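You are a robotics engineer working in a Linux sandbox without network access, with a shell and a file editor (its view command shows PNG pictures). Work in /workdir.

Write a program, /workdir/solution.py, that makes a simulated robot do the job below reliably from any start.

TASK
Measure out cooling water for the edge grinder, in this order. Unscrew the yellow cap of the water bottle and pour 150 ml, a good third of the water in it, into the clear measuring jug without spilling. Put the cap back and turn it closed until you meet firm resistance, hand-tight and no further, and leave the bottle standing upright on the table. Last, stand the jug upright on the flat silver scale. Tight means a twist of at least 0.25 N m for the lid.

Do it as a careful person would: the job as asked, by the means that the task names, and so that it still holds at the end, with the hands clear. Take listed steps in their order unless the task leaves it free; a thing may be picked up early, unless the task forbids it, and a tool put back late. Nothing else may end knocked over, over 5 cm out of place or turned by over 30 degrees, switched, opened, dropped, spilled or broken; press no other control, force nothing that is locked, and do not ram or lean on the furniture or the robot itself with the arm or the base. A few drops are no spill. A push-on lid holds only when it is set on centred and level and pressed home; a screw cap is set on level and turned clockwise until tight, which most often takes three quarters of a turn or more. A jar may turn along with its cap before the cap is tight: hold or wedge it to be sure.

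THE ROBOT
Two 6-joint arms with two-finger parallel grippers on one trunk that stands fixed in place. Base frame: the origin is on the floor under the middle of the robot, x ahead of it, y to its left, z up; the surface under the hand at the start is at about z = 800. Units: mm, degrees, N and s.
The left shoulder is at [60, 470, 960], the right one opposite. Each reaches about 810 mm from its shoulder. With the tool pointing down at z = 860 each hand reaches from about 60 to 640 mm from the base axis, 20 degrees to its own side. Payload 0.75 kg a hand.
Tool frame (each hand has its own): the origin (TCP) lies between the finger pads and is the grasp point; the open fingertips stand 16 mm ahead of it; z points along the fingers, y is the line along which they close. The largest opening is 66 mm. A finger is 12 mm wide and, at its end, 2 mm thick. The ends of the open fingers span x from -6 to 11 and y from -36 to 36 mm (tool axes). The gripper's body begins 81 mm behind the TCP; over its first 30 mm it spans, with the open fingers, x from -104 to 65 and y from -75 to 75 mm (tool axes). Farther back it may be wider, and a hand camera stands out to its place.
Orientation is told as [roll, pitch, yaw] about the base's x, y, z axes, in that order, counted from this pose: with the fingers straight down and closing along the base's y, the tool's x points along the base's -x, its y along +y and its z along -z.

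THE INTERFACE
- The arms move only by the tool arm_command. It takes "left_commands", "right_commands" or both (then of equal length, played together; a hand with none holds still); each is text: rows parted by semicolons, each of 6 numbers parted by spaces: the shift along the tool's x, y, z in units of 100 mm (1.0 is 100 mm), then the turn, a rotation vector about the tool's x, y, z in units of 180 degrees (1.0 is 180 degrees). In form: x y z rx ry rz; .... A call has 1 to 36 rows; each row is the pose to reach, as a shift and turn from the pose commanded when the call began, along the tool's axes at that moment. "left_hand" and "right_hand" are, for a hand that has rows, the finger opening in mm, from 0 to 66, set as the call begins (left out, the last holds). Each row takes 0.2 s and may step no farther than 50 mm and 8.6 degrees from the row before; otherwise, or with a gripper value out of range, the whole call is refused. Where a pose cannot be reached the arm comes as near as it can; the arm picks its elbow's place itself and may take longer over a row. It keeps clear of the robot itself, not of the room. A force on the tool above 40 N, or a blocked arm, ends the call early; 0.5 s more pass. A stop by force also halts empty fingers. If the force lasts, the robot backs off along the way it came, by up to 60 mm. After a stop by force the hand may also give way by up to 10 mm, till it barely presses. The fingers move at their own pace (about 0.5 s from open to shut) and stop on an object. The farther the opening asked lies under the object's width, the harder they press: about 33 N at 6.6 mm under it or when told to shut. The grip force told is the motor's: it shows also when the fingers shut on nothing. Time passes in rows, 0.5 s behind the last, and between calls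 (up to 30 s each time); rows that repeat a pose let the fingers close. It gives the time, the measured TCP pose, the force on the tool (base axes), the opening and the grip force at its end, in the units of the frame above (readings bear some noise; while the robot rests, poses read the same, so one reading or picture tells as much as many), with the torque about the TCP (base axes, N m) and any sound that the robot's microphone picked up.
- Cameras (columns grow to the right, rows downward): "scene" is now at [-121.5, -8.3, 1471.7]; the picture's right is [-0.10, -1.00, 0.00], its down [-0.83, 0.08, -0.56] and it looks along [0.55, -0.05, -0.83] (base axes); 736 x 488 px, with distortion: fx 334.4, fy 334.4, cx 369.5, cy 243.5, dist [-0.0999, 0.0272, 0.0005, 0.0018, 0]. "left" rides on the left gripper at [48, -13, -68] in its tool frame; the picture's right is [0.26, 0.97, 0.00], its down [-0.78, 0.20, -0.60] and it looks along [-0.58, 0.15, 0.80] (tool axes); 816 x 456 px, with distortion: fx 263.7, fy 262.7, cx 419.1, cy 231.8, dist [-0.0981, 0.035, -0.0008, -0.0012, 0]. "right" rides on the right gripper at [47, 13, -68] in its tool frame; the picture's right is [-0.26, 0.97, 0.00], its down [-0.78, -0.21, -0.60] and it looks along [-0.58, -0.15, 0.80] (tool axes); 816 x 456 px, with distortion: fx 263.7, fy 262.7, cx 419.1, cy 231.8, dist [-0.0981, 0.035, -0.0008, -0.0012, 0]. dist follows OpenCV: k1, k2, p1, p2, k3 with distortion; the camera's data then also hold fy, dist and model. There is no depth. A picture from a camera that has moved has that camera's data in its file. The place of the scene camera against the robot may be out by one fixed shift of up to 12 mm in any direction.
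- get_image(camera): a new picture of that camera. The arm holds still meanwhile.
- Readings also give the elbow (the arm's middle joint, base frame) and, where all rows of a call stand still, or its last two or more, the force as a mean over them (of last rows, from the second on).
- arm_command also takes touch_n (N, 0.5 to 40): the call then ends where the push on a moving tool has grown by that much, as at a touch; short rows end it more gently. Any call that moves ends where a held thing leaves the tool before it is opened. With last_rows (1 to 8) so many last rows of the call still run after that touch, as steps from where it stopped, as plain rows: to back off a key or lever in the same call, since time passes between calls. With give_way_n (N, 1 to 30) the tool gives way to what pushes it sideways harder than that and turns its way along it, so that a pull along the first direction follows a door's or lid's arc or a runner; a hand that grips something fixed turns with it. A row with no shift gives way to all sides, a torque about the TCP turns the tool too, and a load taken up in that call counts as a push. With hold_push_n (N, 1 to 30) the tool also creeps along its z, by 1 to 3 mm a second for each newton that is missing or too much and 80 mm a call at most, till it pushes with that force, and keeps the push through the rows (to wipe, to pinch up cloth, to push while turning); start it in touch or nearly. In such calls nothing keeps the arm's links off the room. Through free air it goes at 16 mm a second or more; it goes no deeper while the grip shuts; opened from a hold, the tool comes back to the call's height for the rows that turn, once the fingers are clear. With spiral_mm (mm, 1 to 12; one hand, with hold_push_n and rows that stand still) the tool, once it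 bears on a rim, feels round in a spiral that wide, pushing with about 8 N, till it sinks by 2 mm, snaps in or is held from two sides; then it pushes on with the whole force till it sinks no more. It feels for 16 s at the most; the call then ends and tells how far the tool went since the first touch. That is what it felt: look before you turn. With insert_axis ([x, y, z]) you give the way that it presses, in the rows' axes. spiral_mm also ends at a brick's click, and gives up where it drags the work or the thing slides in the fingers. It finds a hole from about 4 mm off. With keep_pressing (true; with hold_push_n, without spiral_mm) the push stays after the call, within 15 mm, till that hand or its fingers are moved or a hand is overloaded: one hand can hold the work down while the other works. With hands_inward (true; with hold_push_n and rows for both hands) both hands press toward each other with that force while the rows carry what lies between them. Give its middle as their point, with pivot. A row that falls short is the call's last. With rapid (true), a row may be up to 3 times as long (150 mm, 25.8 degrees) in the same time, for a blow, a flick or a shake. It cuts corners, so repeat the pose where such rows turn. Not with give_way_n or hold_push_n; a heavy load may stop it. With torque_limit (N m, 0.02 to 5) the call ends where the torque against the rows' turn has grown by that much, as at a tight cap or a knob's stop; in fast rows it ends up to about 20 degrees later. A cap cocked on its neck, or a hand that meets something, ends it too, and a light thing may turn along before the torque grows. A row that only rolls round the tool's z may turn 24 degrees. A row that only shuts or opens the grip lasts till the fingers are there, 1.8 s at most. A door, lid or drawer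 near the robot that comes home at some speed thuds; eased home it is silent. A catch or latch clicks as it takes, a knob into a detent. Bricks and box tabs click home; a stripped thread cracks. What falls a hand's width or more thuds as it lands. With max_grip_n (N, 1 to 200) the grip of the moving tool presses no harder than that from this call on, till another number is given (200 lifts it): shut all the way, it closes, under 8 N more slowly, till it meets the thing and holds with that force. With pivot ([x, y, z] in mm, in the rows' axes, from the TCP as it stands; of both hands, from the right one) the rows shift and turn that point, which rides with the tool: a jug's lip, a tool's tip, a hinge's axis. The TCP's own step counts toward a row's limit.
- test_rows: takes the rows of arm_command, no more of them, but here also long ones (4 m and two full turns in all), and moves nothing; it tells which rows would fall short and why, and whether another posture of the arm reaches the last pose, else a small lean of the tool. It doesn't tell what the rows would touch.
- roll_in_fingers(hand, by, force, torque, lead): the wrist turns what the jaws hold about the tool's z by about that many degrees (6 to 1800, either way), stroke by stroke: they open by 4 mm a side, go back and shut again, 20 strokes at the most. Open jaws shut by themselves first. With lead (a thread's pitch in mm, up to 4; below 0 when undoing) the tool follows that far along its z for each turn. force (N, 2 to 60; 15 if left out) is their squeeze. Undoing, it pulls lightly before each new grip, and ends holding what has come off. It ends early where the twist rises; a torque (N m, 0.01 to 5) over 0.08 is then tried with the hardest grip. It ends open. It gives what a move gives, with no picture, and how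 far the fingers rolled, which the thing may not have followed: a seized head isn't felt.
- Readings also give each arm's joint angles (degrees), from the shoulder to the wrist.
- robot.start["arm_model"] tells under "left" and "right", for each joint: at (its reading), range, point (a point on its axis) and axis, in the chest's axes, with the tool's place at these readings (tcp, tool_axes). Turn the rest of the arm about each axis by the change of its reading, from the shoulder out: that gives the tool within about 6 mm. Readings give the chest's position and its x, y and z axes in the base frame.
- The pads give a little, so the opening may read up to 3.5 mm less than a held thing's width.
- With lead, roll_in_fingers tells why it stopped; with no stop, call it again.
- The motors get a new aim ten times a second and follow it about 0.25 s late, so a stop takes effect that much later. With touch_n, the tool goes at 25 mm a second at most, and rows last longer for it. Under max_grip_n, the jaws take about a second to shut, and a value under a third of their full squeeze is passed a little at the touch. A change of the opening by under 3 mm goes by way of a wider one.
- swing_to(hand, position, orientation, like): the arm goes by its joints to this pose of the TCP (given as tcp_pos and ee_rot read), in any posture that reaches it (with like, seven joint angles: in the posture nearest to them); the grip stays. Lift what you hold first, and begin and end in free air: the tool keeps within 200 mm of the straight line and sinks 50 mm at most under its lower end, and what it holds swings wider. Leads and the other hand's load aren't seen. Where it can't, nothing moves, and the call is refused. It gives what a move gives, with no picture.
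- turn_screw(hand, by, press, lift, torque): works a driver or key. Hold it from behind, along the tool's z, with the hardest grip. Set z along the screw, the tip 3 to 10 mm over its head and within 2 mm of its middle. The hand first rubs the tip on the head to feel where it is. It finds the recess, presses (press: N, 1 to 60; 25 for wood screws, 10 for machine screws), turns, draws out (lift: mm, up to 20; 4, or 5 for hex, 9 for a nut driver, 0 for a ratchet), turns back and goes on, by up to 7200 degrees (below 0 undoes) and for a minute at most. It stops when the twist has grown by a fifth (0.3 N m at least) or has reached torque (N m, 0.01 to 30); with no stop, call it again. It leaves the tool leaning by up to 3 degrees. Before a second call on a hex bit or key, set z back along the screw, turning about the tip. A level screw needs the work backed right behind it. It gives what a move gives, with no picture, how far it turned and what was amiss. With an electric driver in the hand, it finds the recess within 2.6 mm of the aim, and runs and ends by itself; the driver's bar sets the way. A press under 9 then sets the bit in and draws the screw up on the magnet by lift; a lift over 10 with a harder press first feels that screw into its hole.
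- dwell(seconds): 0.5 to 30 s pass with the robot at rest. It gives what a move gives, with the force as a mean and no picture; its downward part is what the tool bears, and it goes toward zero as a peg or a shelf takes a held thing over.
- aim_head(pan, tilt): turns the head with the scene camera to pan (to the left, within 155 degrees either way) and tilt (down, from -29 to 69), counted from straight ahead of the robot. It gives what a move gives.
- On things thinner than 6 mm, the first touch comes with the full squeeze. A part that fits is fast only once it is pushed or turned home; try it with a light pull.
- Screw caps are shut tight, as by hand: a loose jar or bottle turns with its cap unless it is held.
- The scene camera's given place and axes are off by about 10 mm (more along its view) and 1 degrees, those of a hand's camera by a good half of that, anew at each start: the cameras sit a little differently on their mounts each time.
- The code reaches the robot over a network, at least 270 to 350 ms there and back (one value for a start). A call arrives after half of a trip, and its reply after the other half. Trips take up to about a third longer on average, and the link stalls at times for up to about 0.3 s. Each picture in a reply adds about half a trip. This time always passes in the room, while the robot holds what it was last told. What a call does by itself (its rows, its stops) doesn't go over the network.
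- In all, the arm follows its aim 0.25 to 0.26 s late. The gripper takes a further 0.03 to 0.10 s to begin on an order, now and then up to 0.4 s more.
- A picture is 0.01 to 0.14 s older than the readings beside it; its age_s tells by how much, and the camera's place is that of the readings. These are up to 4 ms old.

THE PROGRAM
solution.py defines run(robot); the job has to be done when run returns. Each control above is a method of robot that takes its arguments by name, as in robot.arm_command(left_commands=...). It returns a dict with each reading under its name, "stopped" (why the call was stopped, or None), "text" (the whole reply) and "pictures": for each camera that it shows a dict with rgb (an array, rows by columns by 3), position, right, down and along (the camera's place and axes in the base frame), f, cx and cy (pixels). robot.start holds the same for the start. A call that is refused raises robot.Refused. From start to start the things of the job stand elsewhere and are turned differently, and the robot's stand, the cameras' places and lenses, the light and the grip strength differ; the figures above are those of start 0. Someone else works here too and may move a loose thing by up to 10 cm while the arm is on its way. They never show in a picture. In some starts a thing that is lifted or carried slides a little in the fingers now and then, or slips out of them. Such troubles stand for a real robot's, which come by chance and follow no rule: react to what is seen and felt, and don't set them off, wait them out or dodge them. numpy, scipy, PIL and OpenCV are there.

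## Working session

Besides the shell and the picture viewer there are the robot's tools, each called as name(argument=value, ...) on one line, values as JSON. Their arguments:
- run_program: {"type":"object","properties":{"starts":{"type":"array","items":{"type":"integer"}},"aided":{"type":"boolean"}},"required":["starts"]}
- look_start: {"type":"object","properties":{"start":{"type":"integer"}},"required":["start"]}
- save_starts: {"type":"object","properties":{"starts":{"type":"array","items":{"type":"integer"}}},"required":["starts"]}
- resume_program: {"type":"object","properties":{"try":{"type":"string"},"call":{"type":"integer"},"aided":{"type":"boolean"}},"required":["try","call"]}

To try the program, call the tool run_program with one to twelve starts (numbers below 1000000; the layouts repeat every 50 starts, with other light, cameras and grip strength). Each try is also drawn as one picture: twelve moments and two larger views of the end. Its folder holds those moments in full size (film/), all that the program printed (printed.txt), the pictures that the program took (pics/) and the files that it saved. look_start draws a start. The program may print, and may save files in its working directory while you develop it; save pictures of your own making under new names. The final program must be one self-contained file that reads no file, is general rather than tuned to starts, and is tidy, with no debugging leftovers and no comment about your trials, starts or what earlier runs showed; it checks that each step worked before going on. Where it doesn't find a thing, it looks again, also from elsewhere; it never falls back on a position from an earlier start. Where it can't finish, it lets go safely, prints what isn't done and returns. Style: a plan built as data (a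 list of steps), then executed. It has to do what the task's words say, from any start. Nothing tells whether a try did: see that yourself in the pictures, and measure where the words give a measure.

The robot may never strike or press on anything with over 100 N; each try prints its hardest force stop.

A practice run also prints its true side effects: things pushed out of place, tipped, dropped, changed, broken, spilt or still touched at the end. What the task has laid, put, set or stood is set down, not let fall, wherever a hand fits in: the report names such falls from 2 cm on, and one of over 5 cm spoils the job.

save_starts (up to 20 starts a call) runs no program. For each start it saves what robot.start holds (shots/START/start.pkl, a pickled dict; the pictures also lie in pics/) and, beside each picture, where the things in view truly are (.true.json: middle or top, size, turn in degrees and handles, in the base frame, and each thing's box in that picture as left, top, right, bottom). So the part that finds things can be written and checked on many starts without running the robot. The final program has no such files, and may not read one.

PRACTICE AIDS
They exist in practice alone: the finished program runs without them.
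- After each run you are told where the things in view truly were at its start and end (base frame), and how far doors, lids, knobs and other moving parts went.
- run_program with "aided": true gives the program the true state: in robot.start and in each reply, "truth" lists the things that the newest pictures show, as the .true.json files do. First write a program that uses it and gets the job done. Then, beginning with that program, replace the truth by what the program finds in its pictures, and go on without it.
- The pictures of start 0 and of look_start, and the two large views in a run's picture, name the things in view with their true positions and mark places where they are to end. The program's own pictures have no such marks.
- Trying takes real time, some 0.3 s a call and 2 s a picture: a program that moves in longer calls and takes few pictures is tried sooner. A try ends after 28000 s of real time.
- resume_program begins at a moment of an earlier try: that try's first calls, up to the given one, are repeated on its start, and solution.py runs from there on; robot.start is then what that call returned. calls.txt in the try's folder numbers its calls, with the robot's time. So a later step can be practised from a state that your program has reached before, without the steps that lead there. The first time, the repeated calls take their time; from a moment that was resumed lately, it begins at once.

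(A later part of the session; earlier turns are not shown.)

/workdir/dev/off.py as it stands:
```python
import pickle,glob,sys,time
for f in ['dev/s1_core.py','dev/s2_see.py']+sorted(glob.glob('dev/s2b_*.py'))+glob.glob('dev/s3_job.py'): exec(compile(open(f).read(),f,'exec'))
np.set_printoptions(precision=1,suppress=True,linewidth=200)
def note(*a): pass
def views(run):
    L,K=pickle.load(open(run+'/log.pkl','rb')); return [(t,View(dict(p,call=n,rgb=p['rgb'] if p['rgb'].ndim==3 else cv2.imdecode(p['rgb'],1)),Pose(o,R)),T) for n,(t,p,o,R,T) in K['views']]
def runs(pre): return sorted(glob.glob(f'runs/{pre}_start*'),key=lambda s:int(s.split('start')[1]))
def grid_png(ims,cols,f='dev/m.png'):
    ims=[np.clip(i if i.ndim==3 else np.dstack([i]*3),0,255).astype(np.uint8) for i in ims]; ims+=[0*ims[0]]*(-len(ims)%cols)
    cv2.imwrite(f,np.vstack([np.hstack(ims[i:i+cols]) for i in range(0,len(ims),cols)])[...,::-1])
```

```bash
cd /workdir && sed -n '1,/stand the bottle/p' runs/011_start0/printed.txt | sed 's/ q \[[^]]*\]//; s/  */ /g' | cut -c1-170 | grep -v 'TRUE water'
```

```text
[0 0] == find the things
[23 56] calib [ 2.6 12.5 -5. 0.4 0.2 -0.8] [ 0.3 -0.5 0.9 0.8 -2.4 -0.7 -0.1 0.1 0.5 0.1 0. -0. ] [-0.3 1.4 -1.4 -0.8 2.3 4.6 0.7 -0. -0.4 0.1 -0.4 0. ] rms 1.93
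[23 56] scale 0.8 0.74
[24 56] yellow (197.6, 213.8) [ 449.9 157.5 1005.7] moved [-0.4 -0.2 -0. ] share 0.95 1
[24 56] found [449.9 157.5 800. ] [460.9 -30.3 800. ] -0.84 24.82 [ 387.8 -192.9 818. ]
[24 56] == take the bottle
[27 65] yellow (197.6, 213.8) [ 447.9 158.5 1007. ] moved [-2. 1. 1.3] share 0.68 1
[29 70] yellow (197.6, 213.8) [ 449.1 157.8 1005.7] moved [ 1.2 -0.6 0. ] share 0.54 2
[33 81] grip left [459.4 149.2 900.4] err [ 0.2 -0.5 0.4] [-0. -0.1 -0.1] F [ 3.2 -2.5 0.6] [-0.08, -0.14, 0.01] w 54.7 32.8
[35 84] == unscrew the cap
[37 95] station left [ 273.9 -152.9 996. ] err [-0.2 -0. -4.4] [ 0.1 -0. 0.1] F [-0.5 -0.3 -7.1] [-0.16, -0.04, 0.03] w 54.7 32.6
[38 95] TRUE lid [269.0, -141.0, 1105.0] -22.0 0 [1098.0, 1112.0]
[41 102] yellow (197.6, 213.8) [ 268.1 -139.9 1099. ] moved [-1.4 0.3 -3.6] share 0.78 1
[41 102] neck [ 268.1 -139.9 1096.3] base [ 271.3 -140. 893.4] axis [-0.9 0. 57.3]
[43 109] yellow (197.6, 213.8) [ 267.9 -139.4 1100.1] moved [ 0. 0.2 -0.1] share 0.57 2
[43 109] neck [ 268. -139.4 1097.4] base [ 271.3 -140.2 894.4] axis [-0.9 0.2 57.3]
[48 119] at cap right [ 268.2 -139.2 1108.5] err [ 0.5 -0.1 0.7] [ 0.2 -0.2 -0. ] F [3.3 4.4 3.6] [-0.04, 0.13, 0.04] w 52.1 0.1
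[49 121] cap right [ 267.9 -139.3 1108.5] err [ 0.2 -0.2 0.7] [ 0.1 -0.1 -0. ] F [3.5 5.2 3.3] [-0.09, 0.22, 0.02] w 30.0 33.6
[50 121] TRUE lid [269.0, -141.0, 1109.0] -22.0 0 [1102.0, 1115.0]
[53 135] unscrewed right [ 266.6 -139. 1112.2] err [-1.1 0.2 1.8] [ 0.3 -0.2 0.1] F [1.5 2.4 1. ] [-0.15, 0.24, 0.0] w 30.0 33.0
[53 135] left [ 273. -153. 1000.3] err [-1.2 -0.1 -0.1] [-0. -0.5 -0.1] F [ 0.8 -2.1 -5.2] [0.06, -0.13, -0.05] w 54.7 32.6
[56 140] yellow (197.6, 202.4) [ 268.1 -138.2 1104.4] moved [0.8 1.2 7.8] share 0.68 1
[56 140] yellow (203.0, 213.8) [ 268.6 -137.6 1155.8] moved [1.7 1.4 4.3] share 0.73 1
[56 140] TRUE lid [268.0, -140.0, 1157.0] -62.0 2 [1150.0, 1165.0]
[58 153] == pour 150 ml into the jug
[58 153] pour way (1, 0, 12) 14.32
[66 176] jug (-25, 30) [458.7 -31.4 945.5] -43.7 score 13.16
[73 323] weigh [6.77, 5.67, 5.03, 4.69, 4.5, 4.13, 4.06] 4.02
[75 334] 60 left [356. -97.7 971.4] err [ 0.4 0.4 -3.4] [ 0.3 -0.3 0.2] F [ 1.4 -4.2 -7.1] [0.13, -0.08, 0.03] w 54.7 32.9
[75 334] tilt 59.62 515.48
[79 347] 66 left [352.7 -99.5 973.2] err [0.7 0.4 2.7] [-0.3 -0.5 0.2] F [-1. 2. -3.1] [0.11, -0.05, -0.05] w 54.7 33.3
[79 347] tilt 65.65 501.18
[83 360] 72 left [ 349.6 -101. 973.4] err [0.4 0.2 0.1] [ 0. -0.4 0.2] F [ 2.1 -2.1 -4.6] [0.32, 0.0, -0.04] w 54.7 32.7
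[83 360] tilt 71.59 472.44
[92 507] weigh [4.71, 4.62, 4.53, 4.35, 4.31, 4.15, 4.07] 4.12
[92 507] tilt 71.59
[94 518] 77 left [ 348.3 -101.9 980.7] err [0.5 0.1 2.2] [-0.2 -0.6 0.1] F [ 0. -0.4 -3.6] [0.27, 0.07, 0.07] w 54.7 32.8
[94 518] tilt 76.53 424.68
[98 528] 80 left [ 347.1 -101.9 982. ] err [-0.2 0.3 0.2] [ 0.1 -0.4 0.1] F [ 1.3 -1.5 -6.7] [-0.26, -0.21, 0.01] w 54.7 32.8
[98 528] tilt 79.6 372.71
[107 676] weigh [5.88, 3.9, 3.96, 3.9, 3.8, 3.75, 3.68] 3.74
[107 676] tilt 79.55
[111 692] == screw the cap back on
[112 697] station left [ 272.9 -152.1 998.7] err [-1.2 0.7 -5.4] [ 0.3 0.2 -0.2] F [-2.9 6.9 -6.6] [-0.34, -0.09, -0.05] w 54.7 32.4
[113 697] TRUE lid [281.0, -399.0, 1177.0] 96.0 25 [1163.0, 1191.0]
[116 704] yellow (197.6, 202.4) [ 268.2 -140.2 1105.8] moved [-1.6 -0.3 9.5] share 0.63 1
[116 704] yellow (203.0, 213.8) [ 269.4 -140.8 1151.4] moved [-0.7 -1.2 2.8] share 0.6 1
[116 704] neck [ 268.2 -140.2 1108.8] base [ 270.9 -139.2 905.8] axis [-0.8 -0.3 57.3]
[118 711] yellow (197.6, 202.4) [ 270. -139. 1099.4] moved [ 1.4 1.4 -7.7] share 0.48 2
[118 711] yellow (203.0, 213.8) [ 269.4 -139.2 1150.6] moved [ 1. 0.6 -2.3] share 0.68 1
[118 711] neck [ 270. -139. 1102.4] base [ 270. -140.9 899.4] axis [-0. 0.5 57.3]
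[122 720] above right [ 268.7 -139.6 1127.1] err [0.5 0.1 0.2] [ 0. -0. 0.] F [4.2 7.4 4.7] [-0.38, 0.19, 0.0] w 29.8 32.9
[123 720] TRUE lid [269.0, -141.0, 1124.0] -69.0 3 [1117.0, 1131.0]
[124 724] on right [ 267.4 -140.9 1122.5] err [-0.8 -1.6 10. ] [ 1.6 -1. -0. ] F [-4.2 -7.8 -2.8] [0.37, -0.21, 0.0] w 29.8 33.1
[124 724] left [ 273.9 -152.3 1001. ] err [-0.2 0.5 -3.1] [ 0.5 -0.2 -0.2] F [-0.4 -0.3 -5. ] [-0.1, -0.06, -0.02] w 54.7 32.7
[125 724] TRUE lid [268.0, -143.0, 1119.0] -69.0 4 [1111.0, 1127.0]
[127 733] twist 41.01 0.04 0.02
[128 735] twist 46.51 0.01 0.02
[129 737] twist 52.91 0.04 -0.04
[130 740] twist 58.61 0.05 -0.03
[131 742] twist 64.71 0.04 -0.01
[132 744] twist 70.71 0.1 0.01
[133 746] twist 76.71 0.06 0.04
[134 748] twist 82.91 0.06 -0.03
[135 750] twist 88.61 0.09 0.02
[136 752] twist 94.71 0.08 -0.01
[137 754] twist 100.61 0.03 0.0
[138 756] twist 106.61 0.04 -0.01
[139 758] twist 112.41 0.1 -0.01
[140 760] twist 118.71 0.03 -0.01
[141 762] twist 124.51 0.05 -0.01
[142 765] twist 130.51 0.1 -0.01
[143 767] twist 136.71 -0.01 0.1
[144 769] twist 142.91 0.09 -0.04
[145 771] twist 148.51 0.09 -0.07
[146 773] twist 154.61 0.08 -0.05
[147 775] twist 160.71 0.08 -0.04
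[148 777] twist 166.51 0.08 -0.04
[149 777] TRUE lid [268.0, -142.0, 1110.0] -31.0 1 [1103.0, 1117.0]
[152 789] == stand the bottle on the table
```

View /workdir/runs/011_start0/film.png

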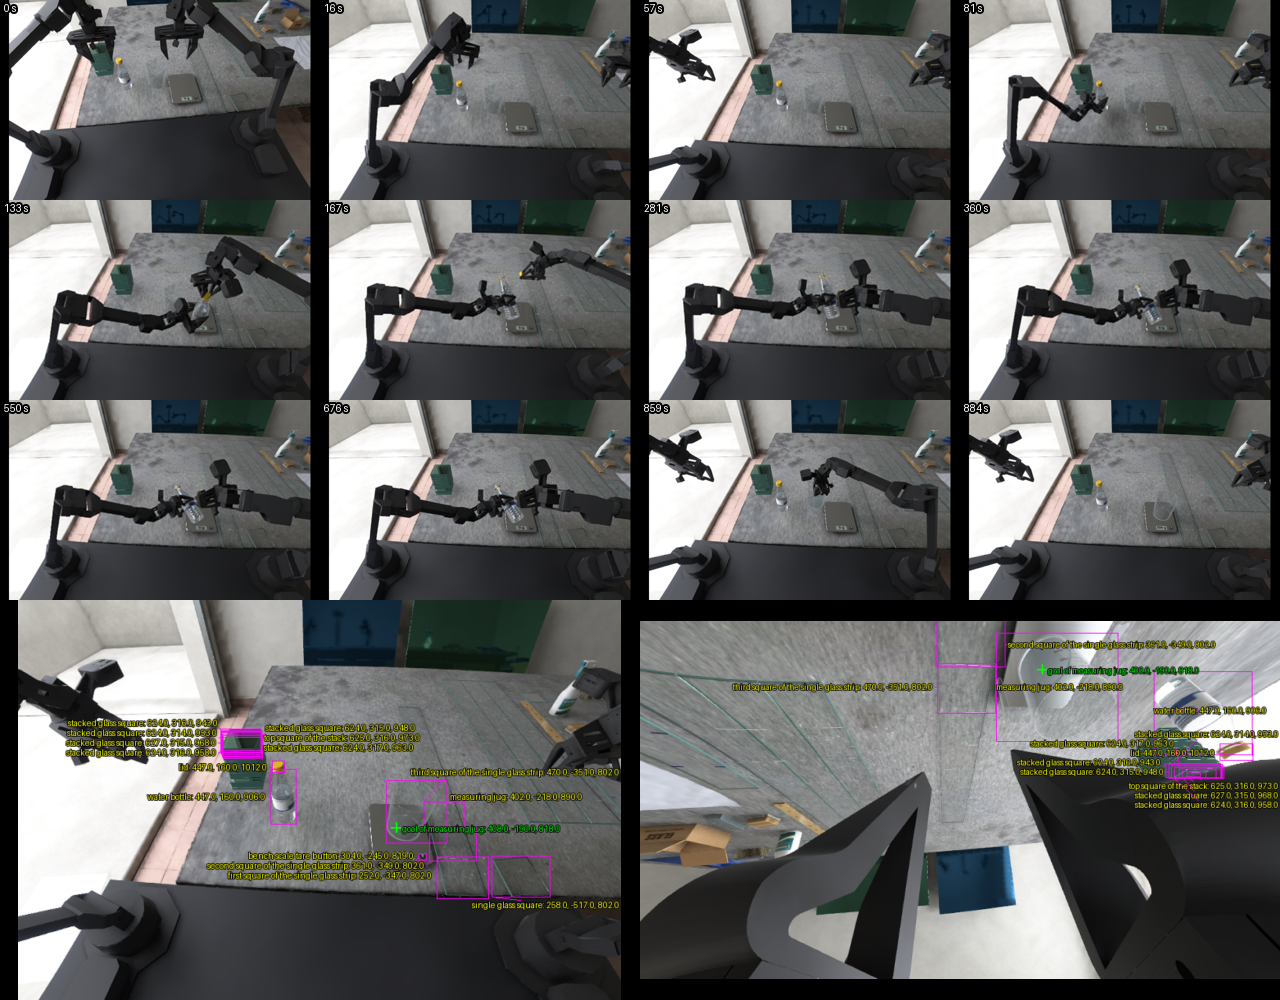

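```bash
cd /workdir
cat > dev/t16.py <<'E'
exec(open('dev/off.py').read())
V=views('runs/011_start0'); print([(t[0],v.picture['call']) for t,v,_ in V]); D={v.picture['call']:v for t,v,_ in V}
fs=sorted(glob.glob('runs/011_start0/pics/*scene.png')); print(fs)
a=cv2.resize(cv2.imread(fs[-1])[230:344,330:534,::-1],(816,456),interpolation=cv2.INTER_CUBIC); b=cv2.resize(cv2.imread(fs[-3])[200:371,260:566,::-1],(816,456),interpolation=cv2.INTER_CUBIC)
grid_png([D[76].rgb,D[99].rgb,D[77].rgb,D[100].rgb,b,a],2)
E
python3 dev/t16.py
```

```text
[('l', 7), ('l', 9), ('l', 11), ('l', 13), ('r', 16), ('r', 18), ('r', 20), ('r', 22), ('l', 27), ('l', 29), ('l', 34), ('l', 38), ('r', 41), ('r', 43), ('r', 50), ('r', 56), ('r', 62), ('r', 64), ('r', 66), ('r', 76), ('l', 77), ('r', 80), ('l', 81), ('r', 84), ('l', 85), ('r', 95), ('l', 96), ('r', 99), ('l', 100), ('l', 113), ('r', 116), ('r', 118), ('r', 123), ('r', 125), ('r', 149), ('l', 156), ('l', 158), ('r', 164), ('r', 166), ('r', 168), ('r', 172), ('r', 174), ('r', 176), ('r', 179), ('r', 181), ('r', 183)]
['runs/011_start0/pics/000_scene.png', 'runs/011_start0/pics/005_scene.png', 'runs/011_start0/pics/006_scene.png', 'runs/011_start0/pics/031_scene.png', 'runs/011_start0/pics/148_scene.png', 'runs/011_start0/pics/205_scene.png', 'runs/011_start0/pics/220_scene.png', 'runs/011_start0/pics/230_scene.png']
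```

View /workdir/dev/m.png

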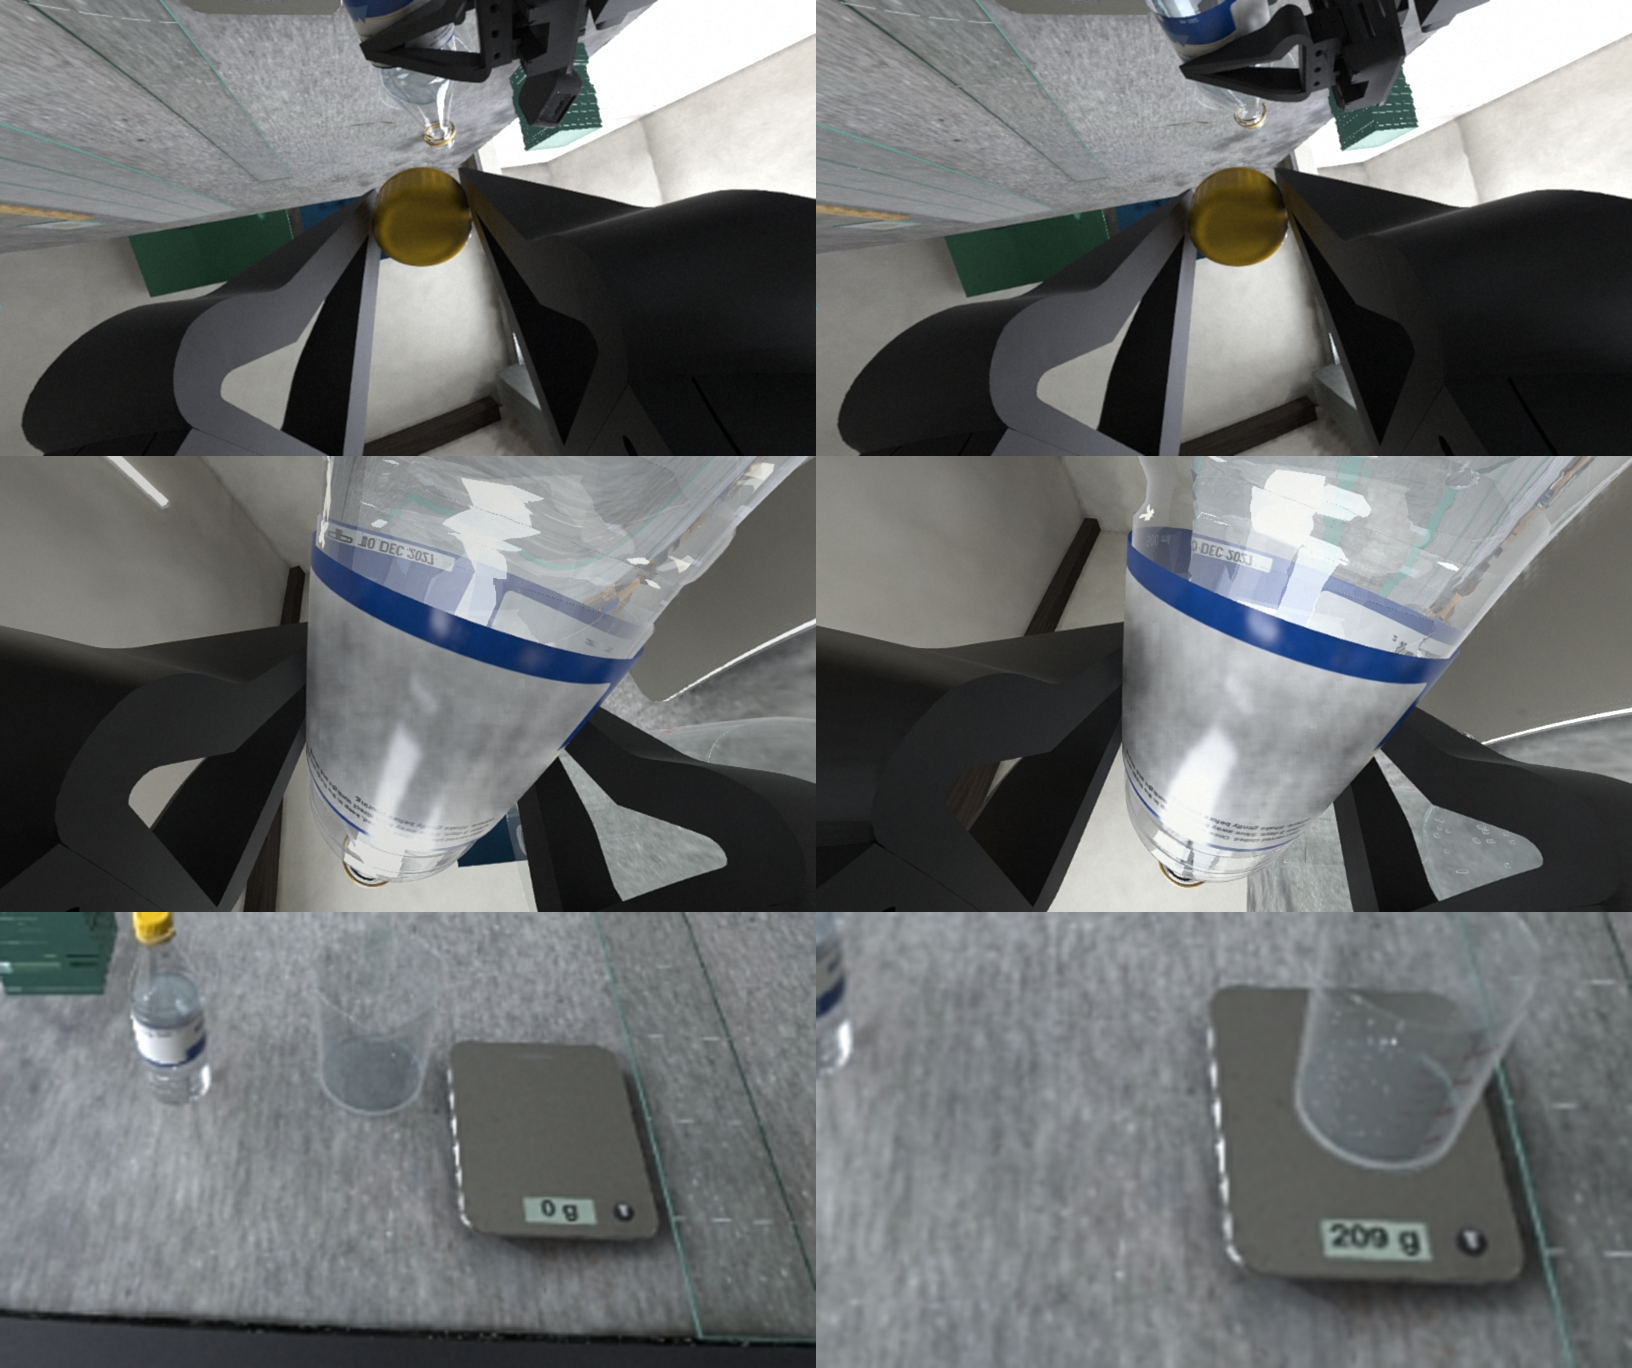

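```bash
cd /workdir && cat > dev/t16.py <<'E'
exec(open('dev/off.py').read())
V=views('runs/011_start0'); D={v.picture['call']:v for t,v,_ in V}
z=lambda i,x,y,w,h:cv2.resize(D[i].rgb[y:y+h,x:x+w],(540,400),interpolation=cv2.INTER_CUBIC)
grid_png([z(164,300,0,243,180),z(166,300,0,243,180),z(168,300,0,243,180),z(116,330,100,200,148),z(118,330,100,200,148),z(123,330,100,200,148),z(125,310,110,230,170),z(149,310,110,230,170),z(172,100,0,616,456)],3)
E
python3 dev/t16.py
```

```text
(no output)
```

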